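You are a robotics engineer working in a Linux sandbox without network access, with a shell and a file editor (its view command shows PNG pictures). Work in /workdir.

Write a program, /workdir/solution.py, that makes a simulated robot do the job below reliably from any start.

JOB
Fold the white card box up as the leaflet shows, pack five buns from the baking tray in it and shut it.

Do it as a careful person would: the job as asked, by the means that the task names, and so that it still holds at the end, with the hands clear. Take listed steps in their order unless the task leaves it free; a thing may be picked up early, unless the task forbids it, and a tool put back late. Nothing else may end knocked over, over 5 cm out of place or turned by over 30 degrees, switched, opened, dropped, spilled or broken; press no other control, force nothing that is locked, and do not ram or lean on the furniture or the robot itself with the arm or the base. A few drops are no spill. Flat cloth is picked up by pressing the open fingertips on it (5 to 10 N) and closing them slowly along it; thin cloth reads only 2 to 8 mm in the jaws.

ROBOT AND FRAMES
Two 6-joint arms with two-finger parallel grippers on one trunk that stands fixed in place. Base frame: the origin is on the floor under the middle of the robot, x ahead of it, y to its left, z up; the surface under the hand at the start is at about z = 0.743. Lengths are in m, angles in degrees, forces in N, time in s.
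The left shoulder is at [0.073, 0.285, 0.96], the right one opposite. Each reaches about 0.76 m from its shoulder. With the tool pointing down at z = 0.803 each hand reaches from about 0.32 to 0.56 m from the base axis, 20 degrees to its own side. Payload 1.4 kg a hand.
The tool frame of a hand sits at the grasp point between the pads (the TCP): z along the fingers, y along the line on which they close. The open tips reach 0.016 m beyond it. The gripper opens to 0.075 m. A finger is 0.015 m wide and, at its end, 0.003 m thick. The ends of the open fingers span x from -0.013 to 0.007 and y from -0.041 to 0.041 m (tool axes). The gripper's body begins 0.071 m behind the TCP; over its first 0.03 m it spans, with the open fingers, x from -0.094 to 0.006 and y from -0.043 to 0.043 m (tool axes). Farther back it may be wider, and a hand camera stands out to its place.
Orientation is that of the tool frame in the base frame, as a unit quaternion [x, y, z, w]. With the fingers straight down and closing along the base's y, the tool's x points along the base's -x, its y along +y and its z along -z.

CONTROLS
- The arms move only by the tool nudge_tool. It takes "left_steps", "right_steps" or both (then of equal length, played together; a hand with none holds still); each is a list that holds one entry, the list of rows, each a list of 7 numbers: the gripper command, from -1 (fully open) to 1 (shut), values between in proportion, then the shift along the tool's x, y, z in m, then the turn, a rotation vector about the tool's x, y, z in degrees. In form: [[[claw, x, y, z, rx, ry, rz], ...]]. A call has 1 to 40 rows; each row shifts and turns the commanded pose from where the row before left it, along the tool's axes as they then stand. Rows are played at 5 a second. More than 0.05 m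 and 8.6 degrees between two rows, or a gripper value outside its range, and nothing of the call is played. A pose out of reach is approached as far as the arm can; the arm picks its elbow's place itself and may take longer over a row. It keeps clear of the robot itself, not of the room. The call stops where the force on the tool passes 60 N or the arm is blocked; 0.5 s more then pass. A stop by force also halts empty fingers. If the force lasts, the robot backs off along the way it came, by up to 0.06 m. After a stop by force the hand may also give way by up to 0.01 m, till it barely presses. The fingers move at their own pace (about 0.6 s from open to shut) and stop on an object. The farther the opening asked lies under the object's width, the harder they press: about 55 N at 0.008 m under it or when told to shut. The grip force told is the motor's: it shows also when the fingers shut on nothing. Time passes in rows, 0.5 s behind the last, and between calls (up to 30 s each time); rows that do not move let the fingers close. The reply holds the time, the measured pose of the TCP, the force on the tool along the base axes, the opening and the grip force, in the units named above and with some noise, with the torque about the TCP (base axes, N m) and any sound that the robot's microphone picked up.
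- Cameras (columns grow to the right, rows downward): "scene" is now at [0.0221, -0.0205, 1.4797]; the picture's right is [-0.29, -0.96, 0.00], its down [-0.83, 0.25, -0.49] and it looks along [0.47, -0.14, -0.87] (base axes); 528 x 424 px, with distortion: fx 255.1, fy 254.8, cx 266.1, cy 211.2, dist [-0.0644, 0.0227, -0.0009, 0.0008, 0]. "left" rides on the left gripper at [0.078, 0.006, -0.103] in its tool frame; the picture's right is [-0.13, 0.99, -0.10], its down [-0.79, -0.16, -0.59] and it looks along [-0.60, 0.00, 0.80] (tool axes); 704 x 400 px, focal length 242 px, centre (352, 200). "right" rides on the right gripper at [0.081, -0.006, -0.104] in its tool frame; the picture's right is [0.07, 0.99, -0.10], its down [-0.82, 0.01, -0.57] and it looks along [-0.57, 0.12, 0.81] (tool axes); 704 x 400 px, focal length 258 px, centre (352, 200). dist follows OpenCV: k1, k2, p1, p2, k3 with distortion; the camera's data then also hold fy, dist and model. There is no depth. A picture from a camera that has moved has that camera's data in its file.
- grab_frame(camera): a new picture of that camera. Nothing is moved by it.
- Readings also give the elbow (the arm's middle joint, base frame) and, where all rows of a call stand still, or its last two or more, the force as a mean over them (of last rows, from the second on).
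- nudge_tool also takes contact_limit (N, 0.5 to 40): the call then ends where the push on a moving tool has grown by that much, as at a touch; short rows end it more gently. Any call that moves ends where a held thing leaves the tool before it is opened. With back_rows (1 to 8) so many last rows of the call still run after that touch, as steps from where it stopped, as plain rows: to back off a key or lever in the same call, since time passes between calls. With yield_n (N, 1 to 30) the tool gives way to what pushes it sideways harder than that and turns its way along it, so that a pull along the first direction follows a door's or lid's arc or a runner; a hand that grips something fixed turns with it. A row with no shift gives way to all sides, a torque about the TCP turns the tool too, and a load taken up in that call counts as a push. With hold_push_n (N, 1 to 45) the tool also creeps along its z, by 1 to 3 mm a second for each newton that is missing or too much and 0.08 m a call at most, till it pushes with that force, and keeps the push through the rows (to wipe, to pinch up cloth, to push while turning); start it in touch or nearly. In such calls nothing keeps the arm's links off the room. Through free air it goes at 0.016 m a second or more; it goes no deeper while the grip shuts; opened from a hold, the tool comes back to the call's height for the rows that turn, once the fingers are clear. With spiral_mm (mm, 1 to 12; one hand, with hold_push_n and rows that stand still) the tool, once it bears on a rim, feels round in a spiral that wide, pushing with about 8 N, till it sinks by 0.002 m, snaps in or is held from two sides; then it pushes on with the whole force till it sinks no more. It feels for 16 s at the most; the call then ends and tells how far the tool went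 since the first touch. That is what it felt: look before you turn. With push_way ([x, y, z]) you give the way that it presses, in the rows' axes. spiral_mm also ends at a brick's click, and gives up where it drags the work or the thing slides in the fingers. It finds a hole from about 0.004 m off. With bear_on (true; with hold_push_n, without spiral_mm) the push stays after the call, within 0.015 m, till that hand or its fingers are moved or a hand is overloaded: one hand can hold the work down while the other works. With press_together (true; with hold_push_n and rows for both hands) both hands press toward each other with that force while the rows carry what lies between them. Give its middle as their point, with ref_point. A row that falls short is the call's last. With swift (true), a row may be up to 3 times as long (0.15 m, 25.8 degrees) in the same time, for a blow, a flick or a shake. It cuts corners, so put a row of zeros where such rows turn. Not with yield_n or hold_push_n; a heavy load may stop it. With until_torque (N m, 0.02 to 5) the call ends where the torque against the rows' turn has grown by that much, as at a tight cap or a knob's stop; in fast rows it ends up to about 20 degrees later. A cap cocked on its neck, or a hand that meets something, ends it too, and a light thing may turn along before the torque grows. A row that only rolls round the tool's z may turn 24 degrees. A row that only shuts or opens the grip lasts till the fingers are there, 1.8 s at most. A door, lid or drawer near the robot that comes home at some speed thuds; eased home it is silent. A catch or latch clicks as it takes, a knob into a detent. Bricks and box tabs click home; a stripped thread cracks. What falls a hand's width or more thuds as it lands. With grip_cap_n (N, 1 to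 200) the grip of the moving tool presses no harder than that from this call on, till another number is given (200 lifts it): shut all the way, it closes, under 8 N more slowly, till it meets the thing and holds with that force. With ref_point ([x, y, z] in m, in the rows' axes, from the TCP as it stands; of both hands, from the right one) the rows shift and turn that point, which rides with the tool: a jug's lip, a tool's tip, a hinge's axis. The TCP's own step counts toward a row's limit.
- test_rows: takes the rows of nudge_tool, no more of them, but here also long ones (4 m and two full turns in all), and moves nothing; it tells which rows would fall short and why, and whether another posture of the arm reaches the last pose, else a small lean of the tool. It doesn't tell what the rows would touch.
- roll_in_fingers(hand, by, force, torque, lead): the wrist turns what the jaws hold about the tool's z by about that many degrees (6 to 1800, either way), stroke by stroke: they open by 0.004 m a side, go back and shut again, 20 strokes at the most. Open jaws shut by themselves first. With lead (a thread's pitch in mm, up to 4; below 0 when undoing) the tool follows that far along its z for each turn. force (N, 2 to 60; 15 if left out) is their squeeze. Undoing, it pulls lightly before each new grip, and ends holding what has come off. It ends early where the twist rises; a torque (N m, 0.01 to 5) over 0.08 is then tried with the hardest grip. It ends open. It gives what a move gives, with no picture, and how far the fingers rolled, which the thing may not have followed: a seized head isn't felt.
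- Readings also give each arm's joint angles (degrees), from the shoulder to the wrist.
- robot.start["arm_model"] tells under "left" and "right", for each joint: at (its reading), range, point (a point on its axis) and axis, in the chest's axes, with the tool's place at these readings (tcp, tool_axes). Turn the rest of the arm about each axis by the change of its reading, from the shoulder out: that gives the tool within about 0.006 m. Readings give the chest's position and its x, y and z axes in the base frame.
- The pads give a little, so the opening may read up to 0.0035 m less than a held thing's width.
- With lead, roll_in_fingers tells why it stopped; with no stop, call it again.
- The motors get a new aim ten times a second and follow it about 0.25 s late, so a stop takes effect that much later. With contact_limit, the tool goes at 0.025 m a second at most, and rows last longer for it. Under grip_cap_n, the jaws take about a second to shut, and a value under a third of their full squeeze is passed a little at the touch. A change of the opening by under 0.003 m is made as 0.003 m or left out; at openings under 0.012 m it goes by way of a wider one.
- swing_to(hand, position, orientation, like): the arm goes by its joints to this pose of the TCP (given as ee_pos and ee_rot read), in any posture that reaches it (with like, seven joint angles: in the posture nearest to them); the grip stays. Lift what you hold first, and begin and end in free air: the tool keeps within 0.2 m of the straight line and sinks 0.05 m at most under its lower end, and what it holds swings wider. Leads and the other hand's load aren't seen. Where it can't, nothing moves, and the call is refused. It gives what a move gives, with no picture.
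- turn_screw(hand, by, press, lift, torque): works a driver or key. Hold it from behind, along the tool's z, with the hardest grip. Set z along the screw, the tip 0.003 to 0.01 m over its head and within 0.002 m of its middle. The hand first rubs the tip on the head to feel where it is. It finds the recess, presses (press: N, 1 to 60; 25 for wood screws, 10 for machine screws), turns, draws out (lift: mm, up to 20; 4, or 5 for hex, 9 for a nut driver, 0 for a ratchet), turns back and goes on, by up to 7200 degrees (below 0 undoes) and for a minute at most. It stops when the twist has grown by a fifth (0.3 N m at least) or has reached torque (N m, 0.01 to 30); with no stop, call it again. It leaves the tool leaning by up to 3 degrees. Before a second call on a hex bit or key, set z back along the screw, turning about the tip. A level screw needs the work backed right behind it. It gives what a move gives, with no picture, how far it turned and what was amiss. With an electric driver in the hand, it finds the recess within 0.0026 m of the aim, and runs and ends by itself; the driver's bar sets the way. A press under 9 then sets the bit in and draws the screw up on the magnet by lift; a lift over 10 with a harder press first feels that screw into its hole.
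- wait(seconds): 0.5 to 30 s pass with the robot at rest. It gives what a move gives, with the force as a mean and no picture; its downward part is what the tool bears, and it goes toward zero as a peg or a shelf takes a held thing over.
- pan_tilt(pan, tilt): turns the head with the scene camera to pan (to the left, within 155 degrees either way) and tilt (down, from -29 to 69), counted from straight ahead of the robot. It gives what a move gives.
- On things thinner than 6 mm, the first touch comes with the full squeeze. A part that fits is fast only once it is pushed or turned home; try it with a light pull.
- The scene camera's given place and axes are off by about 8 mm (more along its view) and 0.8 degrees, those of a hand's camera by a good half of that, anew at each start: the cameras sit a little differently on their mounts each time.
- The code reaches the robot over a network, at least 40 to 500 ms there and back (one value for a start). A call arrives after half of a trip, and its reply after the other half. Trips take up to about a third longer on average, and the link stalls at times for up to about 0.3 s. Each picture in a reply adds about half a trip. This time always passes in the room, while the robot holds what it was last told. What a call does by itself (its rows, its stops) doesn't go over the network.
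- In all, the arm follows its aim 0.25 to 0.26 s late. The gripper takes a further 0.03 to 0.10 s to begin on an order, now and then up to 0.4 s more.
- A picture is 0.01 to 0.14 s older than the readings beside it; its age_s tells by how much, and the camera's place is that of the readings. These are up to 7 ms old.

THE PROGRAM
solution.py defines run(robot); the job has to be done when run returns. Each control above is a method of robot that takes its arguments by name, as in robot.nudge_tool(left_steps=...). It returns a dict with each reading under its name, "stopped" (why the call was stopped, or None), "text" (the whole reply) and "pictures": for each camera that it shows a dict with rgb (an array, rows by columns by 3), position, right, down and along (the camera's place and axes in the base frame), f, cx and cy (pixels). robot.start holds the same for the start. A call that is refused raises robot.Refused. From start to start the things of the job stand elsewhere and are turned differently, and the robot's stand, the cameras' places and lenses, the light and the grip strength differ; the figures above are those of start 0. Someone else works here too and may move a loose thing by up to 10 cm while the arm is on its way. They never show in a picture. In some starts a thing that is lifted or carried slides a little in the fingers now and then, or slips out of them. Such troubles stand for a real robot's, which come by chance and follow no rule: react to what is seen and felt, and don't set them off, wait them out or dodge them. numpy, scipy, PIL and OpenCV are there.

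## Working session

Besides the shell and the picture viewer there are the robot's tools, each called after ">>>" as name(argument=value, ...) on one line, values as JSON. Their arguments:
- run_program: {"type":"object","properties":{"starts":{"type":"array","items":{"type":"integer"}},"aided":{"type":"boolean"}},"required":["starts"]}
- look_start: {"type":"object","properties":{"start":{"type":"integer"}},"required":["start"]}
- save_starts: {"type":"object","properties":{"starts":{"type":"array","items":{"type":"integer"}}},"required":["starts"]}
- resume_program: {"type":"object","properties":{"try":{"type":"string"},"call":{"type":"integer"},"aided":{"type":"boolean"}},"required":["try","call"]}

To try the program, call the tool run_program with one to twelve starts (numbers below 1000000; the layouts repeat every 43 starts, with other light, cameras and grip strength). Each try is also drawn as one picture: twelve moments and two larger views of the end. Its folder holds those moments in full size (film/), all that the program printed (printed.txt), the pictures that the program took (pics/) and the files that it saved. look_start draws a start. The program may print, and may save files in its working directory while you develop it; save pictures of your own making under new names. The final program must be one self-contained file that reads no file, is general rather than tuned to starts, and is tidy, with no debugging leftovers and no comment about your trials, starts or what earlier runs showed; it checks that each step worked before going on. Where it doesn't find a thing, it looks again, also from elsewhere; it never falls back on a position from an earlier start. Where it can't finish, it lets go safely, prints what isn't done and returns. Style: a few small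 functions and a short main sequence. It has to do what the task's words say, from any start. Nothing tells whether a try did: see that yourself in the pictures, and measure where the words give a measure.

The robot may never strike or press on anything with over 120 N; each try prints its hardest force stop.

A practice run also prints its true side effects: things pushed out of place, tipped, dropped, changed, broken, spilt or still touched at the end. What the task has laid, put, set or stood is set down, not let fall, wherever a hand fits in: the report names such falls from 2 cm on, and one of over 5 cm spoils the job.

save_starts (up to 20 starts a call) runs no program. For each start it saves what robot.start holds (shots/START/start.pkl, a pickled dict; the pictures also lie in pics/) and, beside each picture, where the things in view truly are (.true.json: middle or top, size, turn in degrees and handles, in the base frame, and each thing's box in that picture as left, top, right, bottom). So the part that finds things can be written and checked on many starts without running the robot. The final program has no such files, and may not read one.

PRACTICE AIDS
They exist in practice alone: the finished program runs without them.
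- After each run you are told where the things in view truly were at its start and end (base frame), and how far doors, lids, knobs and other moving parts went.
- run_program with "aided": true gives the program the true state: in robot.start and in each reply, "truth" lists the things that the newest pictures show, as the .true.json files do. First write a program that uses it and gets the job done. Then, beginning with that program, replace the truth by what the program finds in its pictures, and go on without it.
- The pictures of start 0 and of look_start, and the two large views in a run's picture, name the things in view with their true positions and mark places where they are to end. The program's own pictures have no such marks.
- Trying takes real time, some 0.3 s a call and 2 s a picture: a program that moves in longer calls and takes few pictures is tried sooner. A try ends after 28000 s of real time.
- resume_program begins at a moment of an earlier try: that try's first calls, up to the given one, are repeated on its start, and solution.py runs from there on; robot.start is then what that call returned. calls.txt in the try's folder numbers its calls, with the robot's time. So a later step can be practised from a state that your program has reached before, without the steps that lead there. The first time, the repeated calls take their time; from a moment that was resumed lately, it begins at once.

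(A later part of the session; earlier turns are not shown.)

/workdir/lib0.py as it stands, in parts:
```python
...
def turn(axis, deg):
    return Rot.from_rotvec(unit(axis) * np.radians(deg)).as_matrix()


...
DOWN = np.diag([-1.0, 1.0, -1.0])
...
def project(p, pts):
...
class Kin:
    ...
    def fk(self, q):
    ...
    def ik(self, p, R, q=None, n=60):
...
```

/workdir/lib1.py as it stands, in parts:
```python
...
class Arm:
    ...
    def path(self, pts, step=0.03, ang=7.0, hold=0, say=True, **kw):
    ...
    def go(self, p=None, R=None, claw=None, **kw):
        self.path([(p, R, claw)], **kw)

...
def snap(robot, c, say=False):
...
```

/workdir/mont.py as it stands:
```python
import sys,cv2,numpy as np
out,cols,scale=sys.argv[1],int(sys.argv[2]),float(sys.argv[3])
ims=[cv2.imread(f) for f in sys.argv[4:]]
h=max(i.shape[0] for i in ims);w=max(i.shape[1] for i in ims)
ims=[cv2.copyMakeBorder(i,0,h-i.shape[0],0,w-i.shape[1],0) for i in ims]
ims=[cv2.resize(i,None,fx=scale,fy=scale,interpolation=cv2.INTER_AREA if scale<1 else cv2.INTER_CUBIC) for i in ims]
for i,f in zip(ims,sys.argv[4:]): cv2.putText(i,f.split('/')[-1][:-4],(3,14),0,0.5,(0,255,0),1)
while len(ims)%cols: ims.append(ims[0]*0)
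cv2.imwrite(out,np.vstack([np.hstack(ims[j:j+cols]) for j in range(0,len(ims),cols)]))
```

>>> run_program(starts=[0], aided=true)

```text
start 0: the program ran to its end; ended at 70 s after 58 calls; force stops 0; side effects: none; picture: runs/005_start0/film.png
truly, at the start (base frame, m): white card box middle [0.449, 0.038, 0.744], turned -4.0 degrees; bun middle [0.418, -0.237, 0.759], turned -158.0 degrees; white card box inside top [0.449, 0.04, 0.746], turned -4.0 degrees; bun middle [0.327, -0.416, 0.759], turned 102.0 degrees; bun middle [0.479, -0.296, 0.759], turned 156.0 degrees; bun middle [0.349, -0.343, 0.759], turned -112.0 degrees; bun middle [0.258, -0.351, 0.759], turned -38.0 degrees; baking tray middle [0.371, -0.322, 0.748], turned 125.0 degrees; white card box left side middle [0.333, 0.045, 0.744], turned to 0.0 degrees (shut 90.0, open 0.0); white card box left front ear middle [0.326, -0.077, 0.744], turned to -0.0 degrees (shut 90.0, open 0.0); white card box left back ear middle [0.341, 0.166, 0.744], turned to 0.0 degrees (shut 90.0, open 0.0); white card box front wall middle [0.442, -0.083, 0.744], turned to -0.0 degrees (shut 90.0, open 0.0); white card box wall top middle [0.44, -0.111, 0.744], turned to -0.0 degrees (shut 90.0, open 0.0); white card box inner wall middle [0.438, -0.138, 0.744], turned to 0.0 degrees (shut 90.0, open 0.0); white card box back wall middle [0.457, 0.159, 0.744], turned to -0.0 degrees (shut 90.0, open 0.0); white card box right side middle [0.565, 0.031, 0.744], turned to 0.0 degrees (shut 90.0, open 0.0)
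truly, at the end (base frame, m): white card box middle [0.449, 0.038, 0.745], turned -4.0 degrees; bun middle [0.418, -0.237, 0.759], turned -158.0 degrees; white card box inside top [0.449, 0.04, 0.746], turned -4.0 degrees; bun middle [0.327, -0.416, 0.759], turned 102.0 degrees; bun middle [0.479, -0.296, 0.759], turned 156.0 degrees; bun middle [0.349, -0.343, 0.759], turned -112.0 degrees; bun middle [0.258, -0.351, 0.759], turned -38.0 degrees; white card box left side middle [0.333, 0.045, 0.745], turned to 0.0 degrees (shut 90.0, open 0.0); white card box back wall middle [0.457, 0.159, 0.745], turned to -0.0 degrees (shut 90.0, open 0.0); white card box left back ear middle [0.341, 0.166, 0.745], turned to 0.0 degrees (shut 90.0, open 0.0); white card box left front ear middle [0.326, -0.077, 0.745], turned to 0.0 degrees (shut 90.0, open 0.0); white card box front wall middle [0.442, -0.083, 0.745], turned to 0.0 degrees (shut 90.0, open 0.0); white card box wall top middle [0.44, -0.111, 0.745], turned to 0.0 degrees (shut 90.0, open 0.0); white card box inner wall middle [0.438, -0.138, 0.745], turned to 0.0 degrees (shut 90.0, open 0.0); white card box right side middle [0.565, 0.031, 0.745], turned to 0.0 degrees (shut 90.0, open 0.0); white card box right back ear middle [0.572, 0.152, 0.745], turned to 0.0 degrees (shut 90.0, open 0.0)
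truly, parts that move: white card box left side turns from 90 (shut) to 0 (open) degrees: 0 at the start, 0 to 0 on the way, 0 at the end; white card box left front ear turns from 90 (shut) to 0 (open) degrees: -0 at the start, -0 to -0 on the way, 0 at the end; white card box left back ear turns from 90 (shut) to 0 (open) degrees: 0 at the start, 0 to 0 on the way, 0 at the end; white card box front wall turns from 90 (shut) to 0 (open) degrees: -0 at the start, -0 to -0 on the way, 0 at the end; white card box wall top turns from 90 (shut) to 0 (open) degrees: -0 at the start, -0 to -0 on the way, 0 at the end; white card box inner wall turns from 90 (shut) to 0 (open) degrees: 0 at the start, 0 to 0 on the way, 0 at the end; white card box back wall turns from 90 (shut) to 0 (open) degrees: -0 at the start, -0 to -0 on the way, -0 at the end; white card box right side turns from 90 (shut) to 0 (open) degrees: 0 at the start, 0 to 0 on the way, 0 at the end
200. 800.] err [-2.   3.1 -1.6] [ 0.3  0.1 -0.2] F [ 0.4 -0.2 -0.6] w 0.0 
31 l cmd [420. 200. 802.] err [-1.3  2.8 -2.8] [ 0.3  0.  -0.2] F [-0.1  0.8 -0.1] w 0.0 
32 l cmd [420. 200. 804.] err [-2.   3.1 -3.2] [ 0.3  0.2 -0.2] F [-0.8  0.3 -1.6] w 0.0 
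33 l cmd [420. 200. 806.] err [-2.2  2.9 -3.9] [ 0.3  0.3 -0.2] F [ 0.3  0.2 -0.1] w 0.0 
34 l cmd [420. 200. 808.] err [-1.2  2.6 -3.5] [ 0.3  0.2 -0.2] F [ 0.3  0.3 -1.7] w 0.0 
35 l cmd [420. 200. 806.] err [-1.   2.6 -1.6] [ 0.3  0.2 -0.2] F [0.2 0.5 0.2] w 0.0 
36 l cmd [420. 200. 804.] err [-0.2  1.7 -0.2] [ 0.3 -0.2 -0.2] F [ 4.4 -0.5  0.3] w 0.0 
37 l cmd [420. 200. 802.] err [0.1 1.7 1. ] [ 0.3 -0.3 -0.1] F [ 4.3 -0.7  0. ] w 0.0 
38 l cmd [420. 200. 800.] err [0.  2.  1.3] [ 0.2 -0.3 -0.2] F [ 0.4 -0.6  0.8] w 0.0 
39 l cmd [420. 200. 740.] err [ 0.5  2.3 22.1] [ 0.3 -0.3  0. ] F [-0.7 -0.1  1.7] w 0.0 stopped in row 2 (left hand): the force on the tool changed by as much as was asked; the commanded pose now lies on the row's line, as far along as the tool got stopped in row 2 (left hand): the force on the tool changed by as much as was asked; the commanded pose now lies on the row's line, as far along as the tool got
40 l cmd [420.5 202.3 762.1] err [ 0.  -1.2  1. ] [0.1 0.  0. ] F [ 0.4  0.8 -0.1] w 0.0 
41 l cmd [420. 200. 800.] err [-1.3 -0.3 -1.6] [0.2 0.5 0. ] F [ 1.3  0.2 -1. ] w 0.0 
42 r cmd [360. -50. 930.] err [-1.4 -1.  -1.5] [-0.3  0.4 -0.1] F [1.5 1.2 1.6] w 74.9 
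43 l cmd [385.  30. 900.] err [ 11.7  46.1 -26.9] [-0.4 -0.3 31.4] F [-0.2  0.7 -0.3] w 0.0  left hand out of reach, approached as far as the arm can: row 12 (row 12: the arm would meet the other arm; short by 0.006 m and 3.0 degrees)
45 l cmd [385.  30. 900.] err [ 11.3  46.5 -26.8] [ 0.   0.2 31.2] F [-1.5  0.9 -0.5] w 74.9 
47 l cmd [385.  30. 900.] err [  9.3  45.6 -28.1] [-0.1  0.1 30.8] F [-1.5  2.7 -1.1] w 74.9 
49 l cmd [385.  30. 900.] err [  8.1  45.2 -28.6] [ 0.2  0.3 30.6] F [-1.1 -0.1 -0.5] w 0.0 
51 l cmd [385.  30. 900.] err [  8.8  45.4 -29.2] [ 0.2  0.3 30.8] F [ 1.8 -1.1 -0.5] w 0.0 
53 l cmd [385.  30. 900.] err [ 11.2  47.5 -30.2] [ 0.2  0.4 19.5] F [ 2.2 -0.5  1.2] w 0.0  left hand out of reach, approached as far as the arm can: row 6 (row 6: joint 6 at its end (1 is at the shoulder); short by 0.001 m and 5.0 degrees)
55 l cmd [385.  30. 900.] err [ 10.1  47.6 -29.6] [ 0.2  0.4 19.4] F [ 0.1  0.4 -0.2] w 74.9 
57 l cmd [385.  30. 900.] err [ 10.3  47.6 -29.4] [ 0.1  0.2 19.5] F [ 0.9  0.1 -0.3] w 0.0
```

```bash
cd /workdir; head -31 runs/005_start0/printed.txt; python3 mont.py v/a.png 2 1 $(ls runs/005_start0/pics/*.png | sed -n 4,11p)
```

```text
1 l cmd [420. 200. 800.] err [-0.3  2.8  1.7] [ 0.3 -0.2  0. ] F [-5.9  0.   0.3] w 0.0 
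2 l cmd [420. 200. 800.] err [-0.2  2.4  1.8] [ 0.3 -0.3  0. ] F [-0.3  0.1  0.7] w 0.0 
3 l cmd [420. 200. 800.] err [-0.2  2.4  1.8] [ 0.3 -0.3  0. ] F [-0.9 -0.1  0.3] w 0.0 
4 l cmd [420. 200. 770.] err [1.1 0.5 1.4] [ 0.2 -0.5 -0.2] F [ 0.3 -0.6  1.3] w 0.0 
5 l cmd [420. 200. 765.] err [1.8 1.1 2.1] [ 0.2 -0.5 -0.1] F [-0.3  0.1  1.3] w 0.0 
6 l cmd [420. 200. 760.] err [1.9 1.1 2.4] [ 0.2 -0.3 -0.1] F [-0.6 -0.2  0.2] w 0.0 
7 l cmd [420. 200. 755.] err [2.  1.1 6.9] [ 0.2 -0.3 -0.1] F [-1.   0.2  3.1] w 0.0 
8 l cmd [420. 200. 750.] err [ 1.9  0.7 11.5] [ 0.2 -0.3 -0.2] F [-1.3  0.7  5.4] w 0.0 
9 l cmd [420. 200. 745.] err [ 1.9  0.6 16.3] [ 0.2 -0.3 -0.2] F [-2.   0.   6.9] w 0.0 
10 l cmd [420. 200. 740.] err [ 2.   1.2 21.1] [ 0.2 -0.3 -0.1] F [-0.9  0.7 10.1] w 0.0 
11 l cmd [420. 200. 740.] err [ 2.   1.1 21.2] [ 0.2 -0.3 -0.1] F [-1.   0.4  9.4] w 0.0 
12 l cmd [420. 200. 740.] err [ 2.   1.1 21.2] [ 0.2 -0.3 -0.1] F [-1.4 -0.2 10. ] w 0.0 
13 r cmd [ 311.5 -318.8  975.6] err [ 0.2  0.5 -1.6] [-0.   0.2  0. ] F [-0.5  0.9 -0.4] w 74.9 
13 l cmd [420. 200. 740.] err [ 2.   1.1 21.2] [ 0.2 -0.3 -0.1] F [-1.7  0.9 10.6] w 0.0 
14 l cmd [420. 200. 800.] err [-2.6  1.4 -2.1] [ 0.3  0.2 -0.2] F [ 0.2 -0.1 -0.5] w 0.0 
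15 l cmd [422. 200. 800.] err [-0.5  2.4  0. ] [ 0.3 -0.2  0. ] F [-5.9  0.9 -0.3] w 0.0 
16 l cmd [424. 200. 800.] err [0.3 1.  1.1] [ 0.2 -0.5 -0.1] F [-2.3  1.1  0.9] w 0.0 
17 l cmd [426. 200. 800.] err [0.  0.7 0.8] [ 0.2 -0.5 -0.1] F [-1.6 -0.2 -0.5] w 0.0 
18 l cmd [428. 200. 800.] err [-0.7  0.7  0.8] [ 0.2 -0.5 -0.1] F [-1.2  0.3 -0.1] w 0.0 
19 l cmd [426. 200. 800.] err [0.5 0.2 0.4] [ 0.3 -0.2 -0.1] F [ 2.4 -1.8 -0.2] w 0.0 
20 l cmd [424. 200. 800.] err [-1.8  1.3 -2.3] [ 0.5  0.3 -0.1] F [-0.4  0.6  0.5] w 0.0 
21 l cmd [422. 200. 800.] err [-0.9  1.8 -2.2] [ 0.5  0.2 -0.1] F [ 2.6  0.3 -0.3] w 0.0 
22 l cmd [420. 200. 800.] err [-1.1  1.6 -2. ] [ 0.5  0.2 -0.2] F [ 0.7 -0.3  1.3] w 0.0 
23 l cmd [420. 202. 800.] err [-0.8  0.3 -2.1] [ 0.5  0.2 -0.1] F [ 1.7 -0.3 -0.1] w 0.0 
24 l cmd [420. 204. 800.] err [-1.2  0.2 -1.7] [ 0.5  0.2 -0.1] F [ 1.3 -1.3  0. ] w 0.0 
25 l cmd [420. 206. 800.] err [-1.1  0.4 -2. ] [0.5 0.2 0. ] F [ 0.9 -1.1 -0.5] w 0.0 
26 l cmd [420. 208. 800.] err [-1.1  0.3 -1.5] [ 0.3  0.1 -0.1] F [ 1.4 -0.7 -0.9] w 0.0 
27 l cmd [420. 206. 800.] err [-1.4  1.7 -2. ] [ 0.3  0.1 -0.2] F [ 2.1 -0.3 -0.2] w 0.0 
28 l cmd [420. 204. 800.] err [-1.7  2.5 -1.9] [ 0.3  0.2 -0.2] F [ 1.4 -0.6 -0.3] w 0.0 
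29 l cmd [420. 202. 800.] err [-1.7  2.6 -1.8] [ 0.3  0.1 -0.1] F [ 1.3 -0.3  0. ] w 0.0 
30 l cmd [420. 200. 800.] err [-2.   3.1 -1.6] [ 0.3  0.1 -0.2] F [ 0.4 -0.2 -0.6] w 0.0 
```

View /workdir/v/a.png

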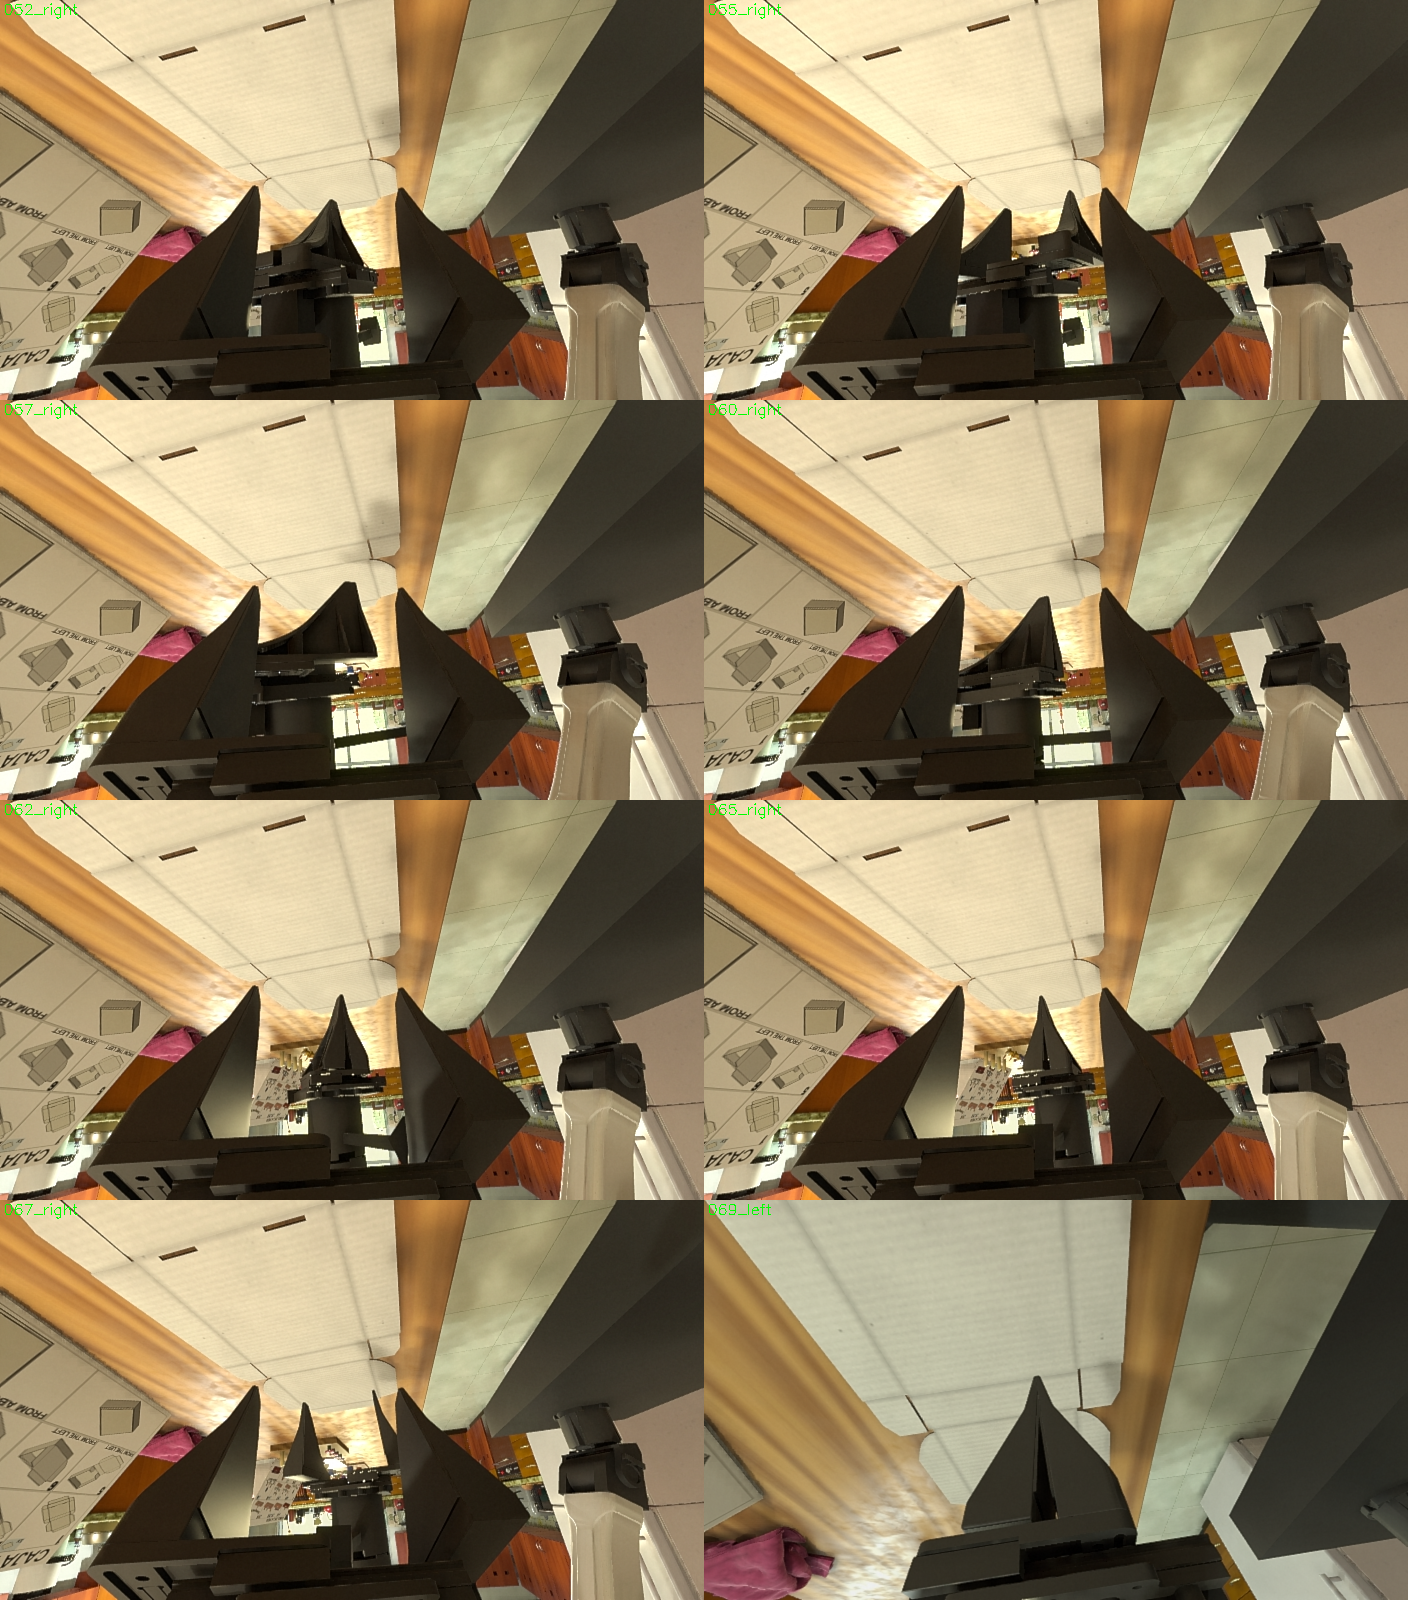

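```bash
cd /workdir && python3 - <<'E'
from lib0 import *
log=pickle.load(open('runs/005_start0/log.pkl','rb'))
ims=[]
idx=[i for i,r in enumerate(log) if r['pictures']]
for k,ax in ((2,0),(5,1),(6,1)):
    i=idx[k]; p=log[i]['pictures']['right']; r=log[i-1]
    c=np.array(r['left_ee_pos']);R=Rot.from_quat(r['left_ee_rot']).as_matrix()
    print((p['position']-c)@R)
    u,v=np.meshgrid(np.arange(-0.12,0.11,0.0004) if ax==0 else np.arange(-0.09,0.09,0.0004),np.arange(-0.17,0.04,0.0004))
    P=np.zeros((u.size,3));P[:,ax]=u.ravel();P[:,2]=v.ravel()
    uv=project(p,P@R.T+c).reshape(*u.shape,2).astype(np.float32)
    im=cv2.remap(p['rgb'][...,::-1].copy(),uv,None,cv2.INTER_CUBIC)
    im=(255*(im/255.)**0.55).astype(np.uint8)
    im[::25,::3]=(0,255,0);im[::3,::25]=(0,255,0)
    ims.append(im)
cv2.imwrite('v/a.png',np.hstack(ims))
E
```

```text
[-0.07672516 -0.24633963 -0.09578427]
[ 0.24910671  0.07538333 -0.09821385]
[ 0.24940634  0.07357289 -0.09762443]
```

View /workdir/v/a.png

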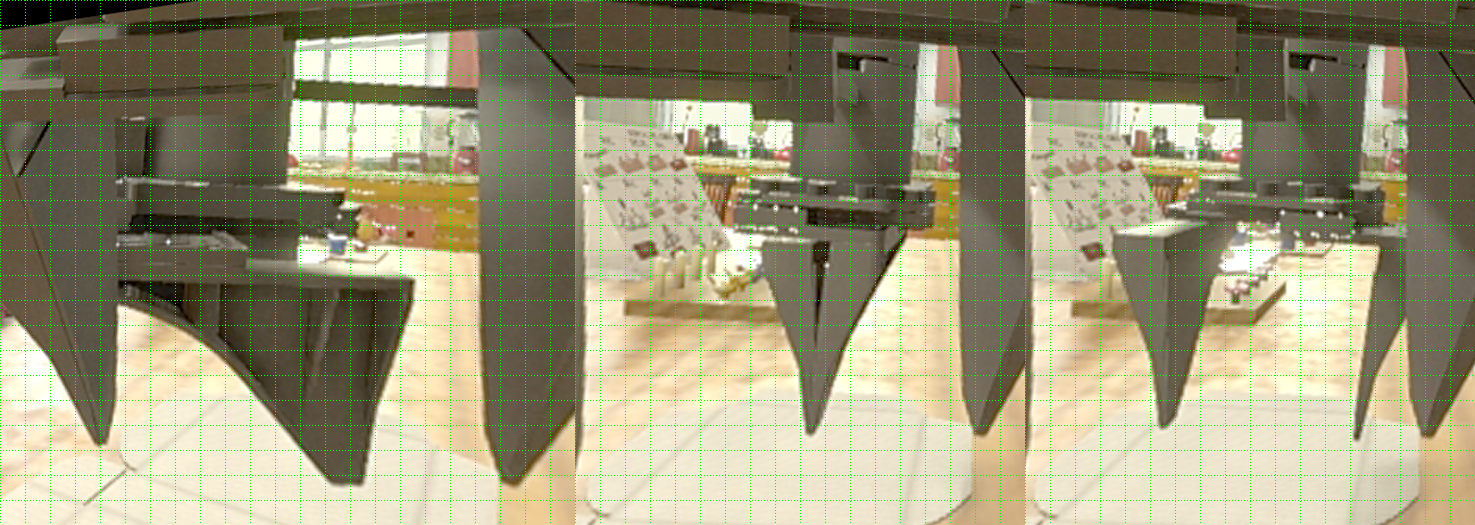

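```bash
cd /workdir && python3 - <<'E'
from lib0 import *
log=pickle.load(open('runs/005_start0/log.pkl','rb'))
print(log[0].keys())
for i in (0,10,42,43,44,45): print(i,len(log[i].get('truth',[])),log[i].get('truth',[0])[:1])
E
cat > e3.py <<'E'


def main(robot):
    L, R = Arm(robot, "left"), Arm(robot, "right")
    B = turn(Z, -3.5); c = np.array([0.449, 0.038, 0.743])
    def tip(x, y, z, Rt):
        return c + B @ np.array([x, y, z]) / 1000 - Rt @ [0, 0, 0.016]
    robot.pan_tilt(pan=45, tilt=60)
    Rr = turn(Z, 50) @ turn(Y, -35) @ DOWN
    Rl = B @ turn(Y, -15) @ turn(Z, -90) @ DOWN
    L.go(tip(-160, 40, 60, Rl), Rl, 1)
    R.go(tip(40, -40, 100, Rr), Rr, 1)
    R.go(tip(40, -40, -25, Rr), step=0.015)
    L.go(tip(-155, 40, -4, Rl), step=0.01)
    L.go(tip(-135, 40, -3, Rl), step=0.005)
    snap(robot, "left", 1)
    arc = lambda a, r: tip(-91.5 - 3 - r * np.cos(np.radians(a)), 40, r * np.sin(np.radians(a)), Rl)
    L.path([(arc(a, 42), None, None) for a in (10, 20, 30)], step=0.005)
    snap(robot, "left", 1)
    L.path([(arc(a, 38), None, None) for a in (45, 60)], step=0.005)
    snap(robot, "left", 1)
    L.go(tip(-150, 40, 25, Rl), step=0.01)
    snap(robot, "left", 1)
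    for top in (90, 110, 130, 150):
        L.path([(tip(-150, 40, 8, Rl), None, None)] + [(arc(a, 38), None, None) for a in range(30, top + 1, 20)], step=0.008)
        snap(robot, "left", 1)
        L.go(tip(-150, 40, 35, Rl), step=0.01)
        snap(robot, "left", 1)
    robot.wait(seconds=10)
    snap(robot, "left", 1)
    snap(robot, "scene", 1)
E
cat lib0.py lib1.py e3.py > solution.py
```

```text
dict_keys(['stopped', 'text', 't', 'left_ee_pos', 'left_ee_rot', 'left_force', 'left_ft_torque', 'left_gripper_width', 'left_grasp_force', 'left_joint angles', 'left_elbow', 'right_ee_pos', 'right_ee_rot', 'right_force', 'right_ft_torque', 'right_gripper_width', 'right_grasp_force', 'right_joint angles', 'right_elbow', "left joints allow a turn about the tool's z of", 'chest position', 'chest axes', 'head pan, tilt', 'truth', 'pictures', 'cmd'])
0 16 [{'name': 'white card box', 'centre': [0.449, 0.038, 0.744], 'size': [0.183, 0.193, 0.003], 'yaw': -4.0, 'tilt': 0, 'foot_top_z': [0.743, 0.746]}]
10 16 [{'name': 'white card box', 'centre': [0.449, 0.038, 0.745], 'size': [0.183, 0.193, 0.003], 'yaw': -4.0, 'tilt': 0, 'foot_top_z': [0.743, 0.746]}]
42 16 [{'name': 'white card box', 'centre': [0.449, 0.038, 0.745], 'size': [0.183, 0.193, 0.003], 'yaw': -4.0, 'tilt': 0, 'foot_top_z': [0.743, 0.746]}]
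43 16 [{'name': 'white card box', 'centre': [0.449, 0.038, 0.745], 'size': [0.183, 0.193, 0.003], 'yaw': -4.0, 'tilt': 0, 'foot_top_z': [0.743, 0.746]}]
44 16 [{'name': 'white card box', 'centre': [0.449, 0.038, 0.745], 'size': [0.183, 0.193, 0.003], 'yaw': -4.0, 'tilt': 0, 'foot_top_z': [0.743, 0.746]}]
45 16 [{'name': 'white card box', 'centre': [0.449, 0.038, 0.745], 'size': [0.183, 0.193, 0.003], 'yaw': -4.0, 'tilt': 0, 'foot_top_z': [0.743, 0.746]}]
```

>>> run_program(starts=[0], aided=true)

```text
start 0: the program ran to its end; ended at 63 s after 32 calls; force stops 0; side effects: bun box is still touched; picture: runs/006_start0/film.png
truly, at the start (base frame, m): white card box middle [0.449, 0.038, 0.744], turned -4.0 degrees; bun middle [0.418, -0.237, 0.759], turned -158.0 degrees; white card box inside top [0.449, 0.04, 0.746], turned -4.0 degrees; bun middle [0.327, -0.416, 0.759], turned 102.0 degrees; bun middle [0.479, -0.296, 0.759], turned 156.0 degrees; bun middle [0.349, -0.343, 0.759], turned -112.0 degrees; bun middle [0.258, -0.351, 0.759], turned -38.0 degrees; baking tray middle [0.371, -0.322, 0.748], turned 125.0 degrees; white card box left side middle [0.333, 0.045, 0.744], turned to 0.0 degrees (shut 90.0, open 0.0); white card box left front ear middle [0.326, -0.077, 0.744], turned to -0.0 degrees (shut 90.0, open 0.0); white card box left back ear middle [0.341, 0.166, 0.744], turned to 0.0 degrees (shut 90.0, open 0.0); white card box front wall middle [0.442, -0.083, 0.744], turned to -0.0 degrees (shut 90.0, open 0.0); white card box wall top middle [0.44, -0.111, 0.744], turned to -0.0 degrees (shut 90.0, open 0.0); white card box inner wall middle [0.438, -0.138, 0.744], turned to 0.0 degrees (shut 90.0, open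 0.0); white card box back wall middle [0.457, 0.159, 0.744], turned to -0.0 degrees (shut 90.0, open 0.0); white card box right side middle [0.565, 0.031, 0.744], turned to 0.0 degrees (shut 90.0, open 0.0)
truly, at the end (base frame, m): white card box middle [0.461, 0.047, 0.744], turned -2.0 degrees; bun middle [0.418, -0.237, 0.759], turned -158.0 degrees; white card box inside top [0.461, 0.048, 0.746], turned -2.0 degrees; bun middle [0.479, -0.296, 0.759], turned 156.0 degrees; bun middle [0.349, -0.343, 0.759], turned -112.0 degrees; bun middle [0.258, -0.351, 0.759], turned -38.0 degrees; white card box front wall middle [0.457, -0.074, 0.745], turned to 0.0 degrees (shut 90.0, open 0.0); white card box right side middle [0.577, 0.043, 0.745], turned to 0.0 degrees (shut 90.0, open 0.0); white card box left side middle [0.345, 0.051, 0.745], turned to 0.0 degrees (shut 90.0, open 0.0); white card box right front ear middle [0.573, -0.079, 0.745], turned to 0.0 degrees (shut 90.0, open 0.0); white card box wall top middle [0.456, -0.102, 0.745], turned to -0.0 degrees (shut 90.0, open 0.0); white card box left back ear middle [0.349, 0.171, 0.745], turned to 0.0 degrees (shut 90.0, open 0.0); white card box inner wall middle [0.455, -0.13, 0.745], turned to -0.0 degrees (shut 90.0, open 0.0); white card box left front ear middle [0.341, -0.072, 0.745], turned to 0.0 degrees (shut 90.0, open 0.0); white card box back wall middle [0.465, 0.168, 0.744], turned to 0.0 degrees (shut 90.0, open 0.0); white card box right back ear middle [0.581, 0.164, 0.745], turned to 0.0 degrees (shut 90.0, open 0.0)
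truly, parts that move: white card box left side turns from 90 (shut) to 0 (open) degrees: 0 at the start, 0 to 0 on the way, 0 at the end; white card box left front ear turns from 90 (shut) to 0 (open) degrees: -0 at the start, -0 to -0 on the way, 0 at the end; white card box left back ear turns from 90 (shut) to 0 (open) degrees: 0 at the start, 0 to 0 on the way, 0 at the end; white card box front wall turns from 90 (shut) to 0 (open) degrees: -0 at the start, -0 to -0 on the way, 0 at the end; white card box wall top turns from 90 (shut) to 0 (open) degrees: -0 at the start, -0 to -0 on the way, -0 at the end; white card box inner wall turns from 90 (shut) to 0 (open) degrees: 0 at the start, 0 to 0 on the way, -0 at the end; white card box back wall turns from 90 (shut) to 0 (open) degrees: -0 at the start, -0 to -0 on the way, 0 at the end; white card box right side turns from 90 (shut) to 0 (open) degrees: 0 at the start, 0 to 0 on the way, 0 at the end
1 l cmd [287.6  87.9 818.5] err [-0.8  0.4 -2.1] [0.1 0.5 0.6] F [ 1.8 -1.9 -0.5] w 0.0 
2 r cmd [480.6 -11.4 856.1] err [-0.9 -2.1  1.5] [ 0.  -0.1 -0.4] F [-5.1 -3.9 -0.4] w 0.0 
3 r cmd [480.6 -11.4 731.1] err [17.  11.8 37.7] [ 3.  -4.3 -0. ] F [-1.6 -1.9  7.7] w 0.0 
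4 l cmd [292.6  87.6 754.5] err [-0.8 -1.6  2.1] [-0.2 -0.1  0.2] F [-2.7  1.2  3.5] w 0.0 
5 l cmd [312.6  86.4 755.5] err [-3.5 -0.2  1.2] [-0.   0.2  0.1] F [-1.5  2.1  1.4] w 0.0 
6    T: box [0.461, 0.046, 0.744] -2.0 tilt 0
7 l cmd [316.7  86.2 779.5] err [-3.3  0.9 -2.7] [0.3 0.2 0.3] F [-1.4  0.4 -1.2] w 0.0 
8    T: box [0.461, 0.046, 0.744] -2.0 tilt 0
9 l cmd [334.   85.1 791.4] err [-1.9  0.1 -1.3] [ 0.3 -0.1  0.3] F [-1.4  0.8  0.1] w 0.0 
10    T: box [0.461, 0.046, 0.744] -2.0 tilt 0
11 l cmd [297.6  87.3 783.5] err [ 0.1  1.1 -0.6] [0.1 0.2 0.1] F [ 2.2 -2.2 -1.6] w 0.0 
12    T: box [0.461, 0.047, 0.744] -2.0 tilt 0
13 l cmd [353.   83.9 796.5] err [-0.6  0.4  2.4] [-0.  -0.5  0.3] F [-2.5  1.8  0.4] w 0.0 
14    T: box [0.461, 0.047, 0.744] -2.0 tilt 0
15 l cmd [297.6  87.3 793.5] err [-0.2  1.2 -0.7] [0.2 0.3 0.1] F [ 2.6 -1.6  0.1] w 0.0 
16    T: box [0.461, 0.047, 0.744] -2.0 tilt 0
17 l cmd [366.   83.2 794.2] err [-0.8 -0.2  2.1] [-0.  -0.5  0.3] F [-1.8  1.   0.5] w 0.0 
18    T: box [0.461, 0.047, 0.744] -2.0 tilt 0
19 l cmd [297.6  87.3 793.5] err [ 0.   0.5 -1.7] [0.1 0.2 0.1] F [ 1.6 -2.4 -2. ] w 0.0 
20    T: box [0.461, 0.047, 0.744] -2.0 tilt 0
21 l cmd [377.4  82.5 787.6] err [-10.6   0.6   8.5] [ 0.1 -0.4  0.3] F [0.  0.4 0.1] w 0.0  left hand out of reach, approached as far as the arm can: row 17 (row 17: the arm would meet the other arm; short by 0.005 m and 0.0 degrees)
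22    T: box [0.461, 0.047, 0.744] -2.0 tilt 0
23 l cmd [297.6  87.3 793.5] err [-10.2  -0.1   5.3] [0.2 0.1 0.1] F [ 0.8 -1.6  0. ] w 0.0 
24    T: box [0.461, 0.047, 0.744] -2.0 tilt 0
25 l cmd [385.8  81.9 777.5] err [-19.9   1.2  19. ] [ 0.2 -0.3  0.3] F [-0.5  0.6  0. ] w 0.0  left hand out of reach, approached as far as the arm can: row 19 (row 19: the arm would meet the other arm; short by 0.007 m and 0.0 degrees)
26    T: box [0.461, 0.047, 0.744] -2.0 tilt 0
27 l cmd [297.6  87.3 793.5] err [-18.    0.8  15.4] [0.  0.1 0.1] F [ 3.  -2.4 -0.7] w 0.0 
28    T: box [0.461, 0.047, 0.744] -2.0 tilt 0
29    T: box [0.461, 0.047, 0.744] -2.0 tilt 0
30    T: box [0.461, 0.047, 0.744] -2.0 tilt 0
```

```bash
cd /workdir && python3 - <<'E'
from lib0 import *
np.set_printoptions(precision=2,suppress=True,linewidth=170)
s=pickle.load(open('shots/0/start.pkl','rb'))
K={k:Kin(s,k) for k in('left','right')}
for run,idx in (('005',[0,1,6,7,8,9,10,11,14]),('006',[0,1,2,3,4])):
    log=pickle.load(open(f'runs/{run}_start0/log.pkl','rb'))
    for i in idx:
        r=log[i];side,p,R=r['cmd'];k=K[side]
        q=np.array(r[side+'_joint angles'])[k.use]
        pm,Rm=np.array(r[side+'_ee_pos']),Rot.from_quat(r[side+'_ee_rot']).as_matrix()
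        pp,RR,pts,axs=k.fk(q)
        qc,e=k.ik(p,R,q);qm,e=k.ik(pm,Rm,q)
        tau=np.cross(axs,pp-pts)@r[side+'_force']+axs@r[side+'_ft_torque']
        print(side[0],'dq',qm-qc,'tau',tau,'fkerr',(pp-pm)*1000)
E
```

```text
l dq [-0.21 -0.5   0.4  -0.04  0.39 -0.21] tau [ 0.55  0.8   2.    1.39 -0.2   0.03] fkerr [ 0.42 -0.34 -0.21]
l dq [-0.15 -0.57  0.48 -0.16  0.41 -0.15] tau [-0.06 -0.2  -0.02  0.1   0.05  0.05] fkerr [ 0.32 -0.01 -0.31]
l dq [-0.08 -0.8  -0.44  0.96  0.3  -0.2 ] tau [ 0.04 -0.9  -0.13  0.37 -0.04 -0.02] fkerr [ 0.23 -0.58 -0.43]
l dq [-0.01 -1.41 -0.56  1.69  0.3  -0.24] tau [-0.13 -1.59 -0.31  0.61  0.01 -0.02] fkerr [-0.01 -0.09 -0.65]
l dq [ 0.   -2.04 -0.69  2.45  0.3  -0.23] tau [ 0.24 -2.   -0.34  0.81 -0.15 -0.04] fkerr [-0.01  0.01 -0.45]
l dq [-0.09 -2.7  -0.76  3.18  0.3  -0.21] tau [-0.18 -3.37 -1.27  0.68 -0.04 -0.01] fkerr [ 0.47 -0.06 -0.33]
l dq [-0.08 -2.71 -0.77  3.2   0.3  -0.19] tau [-0.09 -3.13 -1.16  0.64 -0.05  0.02] fkerr [ 0.47  0.04 -0.43]
l dq [-0.08 -2.71 -0.77  3.2   0.3  -0.19] tau [ 0.19 -3.29 -1.16  0.73 -0.16  0.03] fkerr [ 0.47  0.04 -0.43]
l dq [-0.15 -0.34  0.56 -0.36  0.39 -0.15] tau [ 0.22  0.99  2.12  1.35 -0.08 -0.01] fkerr [ 0.31 -0.43 -0.01]
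l dq [-0.13  0.49 -0.24  0.21 -0.31  0.5 ] tau [-0.   -0.18 -0.87 -0.56  0.01 -0.04] fkerr [ 0.37 -0.4  -0.01]
r dq [-0.11 -0.63  0.74 -0.28  0.18  0.22] tau [-0.26  0.82  2.12  1.43  0.12  0.1 ] fkerr [-0.55  0.18 -0.52]
r dq [ 0.04 -3.82 -0.48 -0.93 -0.1   0.18] tau [-0.35 -3.37 -1.44 -0.29  0.04 -0.03] fkerr [ 0.45  0.04 -0.12]
l dq [ 0.27 -0.38 -0.11  0.34  0.04  0.48] tau [ 0.26 -0.54  0.5   0.53 -0.08  0.14] fkerr [ 0.05 -0.09 -0.26]
l dq [ 0.41 -0.46  0.33  0.34 -0.1   0.5 ] tau [-0.22  0.11  0.88  0.6   0.13  0.07] fkerr [ 0.21  0.16 -0.33]
```

```bash
cd /workdir && cat > lib1.py <<'E'


LOG = []
np.set_printoptions(precision=1, suppress=True, linewidth=170)
TIP = np.array([0, 0, 0.016])
KP = np.array([80, 80, 80, 10, 10, 10.0])
G = {}


def rotvec(R):
    return Rot.from_matrix(R).as_rotvec()


class Arm:
    def __init__(self, robot, side):
        self.robot, self.side = robot, side
        G["r"] = robot.start
        G["robot"] = robot
        self.kin = Kin(robot.start, side)
        self.p, self.R = self.read()
        self.cmd = self.p - self.R @ TIP, self.R
        self.F = np.zeros(3)
        self.q = self.joints()
        self.claw = float(np.clip(1 - robot.start[side + "_gripper_width"] / 0.0375, -1, 1))

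    def joints(self):
        return np.array(G["r"][self.side + "_joint angles"])[self.kin.use]

    def read(self):
        R = Rot.from_quat(G["r"][self.side + "_ee_rot"]).as_matrix()
        return G["r"][self.side + "_ee_pos"] + R @ TIP, R

    def rows(self, p=None, R=None, claw=None, F=None, step=0.03, ang=7.0, n=1):
        p = self.p if p is None else np.array(p, float)
        R = self.R if R is None else R
        F = self.F if F is None else np.zeros(3) + F
        self.claw = self.claw if claw is None else claw
        rv = rotvec(self.R.T @ R)
        n = int(np.ceil(max(n, np.linalg.norm(p - self.p) / step, np.degrees(np.linalg.norm(rv)) / ang, np.linalg.norm(F - self.F) / 4)))
        out = []
        for s in np.arange(1, n + 1) / n:
            Rs = self.R @ Rot.from_rotvec(rv * s).as_matrix()
            ps = self.p + s * (p - self.p)
            self.q, e = self.kin.ik(ps - Rs @ TIP, Rs, self.q)
            if e > 0.002:
                print("IK miss", self.side, ps * 1000, round(e * 1000), self.q)
            _, _, pts, axs = self.kin.fk(self.q)
            dq = np.degrees(np.cross(axs, ps - pts) @ (self.F + s * (F - self.F)) / KP)
            pc, Rc = self.kin.fk(self.q + dq)[:2]
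            d, w = self.cmd[1].T @ (pc - self.cmd[0]), rotvec(self.cmd[1].T @ Rc)
            k = int(np.ceil(max(1, np.linalg.norm(d) / 0.048, np.degrees(np.linalg.norm(w)) / 8.4)))
            for j in range(k):
                out.append([float(v) for v in (self.claw, *Rot.from_rotvec(-w * j / k).apply(d / k), *np.degrees(w / k))])
            self.cmd = pc, Rc
        self.p, self.R, self.F = p, R, F
        return out

    def play(self, rows, **kw):
        play({self: rows}, **kw)

    def go(self, *a, **kw):
        self.play(self.rows(*a, **kw))

    def push(self):
        """force that the tip exerts, from the joints' deflection"""
        p, R = self.read()
        qm, _ = self.kin.ik(p - R @ TIP, R, self.joints())
        qc, _ = self.kin.ik(*self.cmd, qm)
        _, _, pts, axs = self.kin.fk(qm)
        return np.linalg.lstsq(np.cross(axs, p - pts) / KP[:, None], np.radians(qc - qm), rcond=None)[0]

    def say(self):
        p, R = self.read()
        B, c = G.get("B", np.eye(3)), G.get("c", np.zeros(3))
        return f"{self.side[0]} at {(p - c) @ B * 1000} err {(p - self.p) @ B * 1000} F {self.push() @ B} w {G['r'][self.side + '_gripper_width'] * 1000:.1f}"


SHORT = {"left side": "Ls", "right side": "Rs", "left front ear": "LF", "right front ear": "RF", "left back ear": "LB", "right back ear": "RB", "front wall": "fw", "wall top": "wt", "inner wall": "iw", "back wall": "bw", "lid": "lid", "left lid wing": "Lw", "right lid wing": "Rw", "lid flap": "fl"}


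def truth_text(r):
    out = []
    for t in r.get("truth", []):
        if t["name"] == "white card box":
            out.append(f"box {[round(v * 1000) for v in t['centre']]} {t['yaw']:.0f}" + (f" tilt {t['tilt']}" if t["tilt"] else ""))
        elif "now" in t and abs(t["now"]) > 0:
            out.append(f"{SHORT.get(t['name'][15:], t['name'])} {t['now']:.0f}")
    return " ".join(out)


def play(rows, **kw):
    n = max(len(v) for v in rows.values())
    rows = {a: v + [[a.claw] + [0.0] * 6] * (n - len(v)) for a, v in rows.items()}
    for i in range(0, n, 40):
        r = G["r"] = G["robot"].nudge_tool(**{a.side + "_steps": [v[i:i + 40]] for a, v in rows.items()}, **kw)
        LOG.append(r)
        extra = [l for l in r["text"].split("\n") if not l.startswith(("t:", "left_", "right_", "chest", "head", "left joints", "right joints"))]
        print(len(LOG), *[a.say() for a in rows], "|", truth_text(r), *extra)


def snap(c):
    r = G["robot"].grab_frame(camera=c)
    LOG.append(dict(G["r"], **r))
    print(len(LOG), "snap", c, len(r.get("truth", [])))
    return r["pictures"][c]


def run(robot):
    try:
        main(robot)
    finally:
        pickle.dump(LOG, open("log.pkl", "wb"))
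E
cat > e3.py <<'E'


def main(robot):
    L, R = Arm(robot, "left"), Arm(robot, "right")
    B = G["B"] = turn(Z, -3.5); c = G["c"] = np.array([0.449, 0.038, 0.743])
    def P(x, y, z):
        return c + B @ np.array([x, y, z]) / 1000
    Rr = turn(Z, 50) @ turn(Y, -35) @ DOWN
    Rl = B @ turn(Y, -15) @ turn(Z, -90) @ DOWN
    y = 60
    play({L: L.rows(P(-160, y, 60), Rl, 1), R: R.rows(P(60, -70, 100), Rr, 1)})
    R.play(R.rows(P(60, -70, 3), step=0.015) + R.rows(F=-12 * Z))
    L.go(P(-155, y, 0), step=0.01, F=-Z)
    L.go(P(-143, y, 0), step=0.005)
    L.go(F=B @ [3, 0, -0.5], n=3)
    snap("left")
    def arc(a, r, f=0):
        u = np.array([-np.cos(np.radians(a)), 0, np.sin(np.radians(a))])
        return L.rows(P(*(np.array([-94, y, 0]) + r * u)), F=-f * B @ u, step=0.006)
    L.play(arc(10, 49, 3) + arc(20, 49, 3))
    L.play(arc(30, 49, 3) + arc(40, 49, 3))
    snap("left")
    L.play(arc(50, 45, 1) + arc(60, 40))
    L.go(P(-150, y, 25), step=0.01)
    for top in (90, 110, 130, 150, 170):
        L.play(L.rows(P(-150, y, 3)) + sum([arc(a, 38) for a in range(30, top + 1, 20)], []))
        L.go(n=5)
        L.play(sum([arc(a, 38) for a in range(top, 80, -20)], []) + L.rows(P(-150, y, 35), step=0.01))
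    snap("left")
    L.go(n=40)
    snap("scene")
    snap("right")
E
cat lib0.py lib1.py e3.py > solution.py
```

```text
(no output)
```

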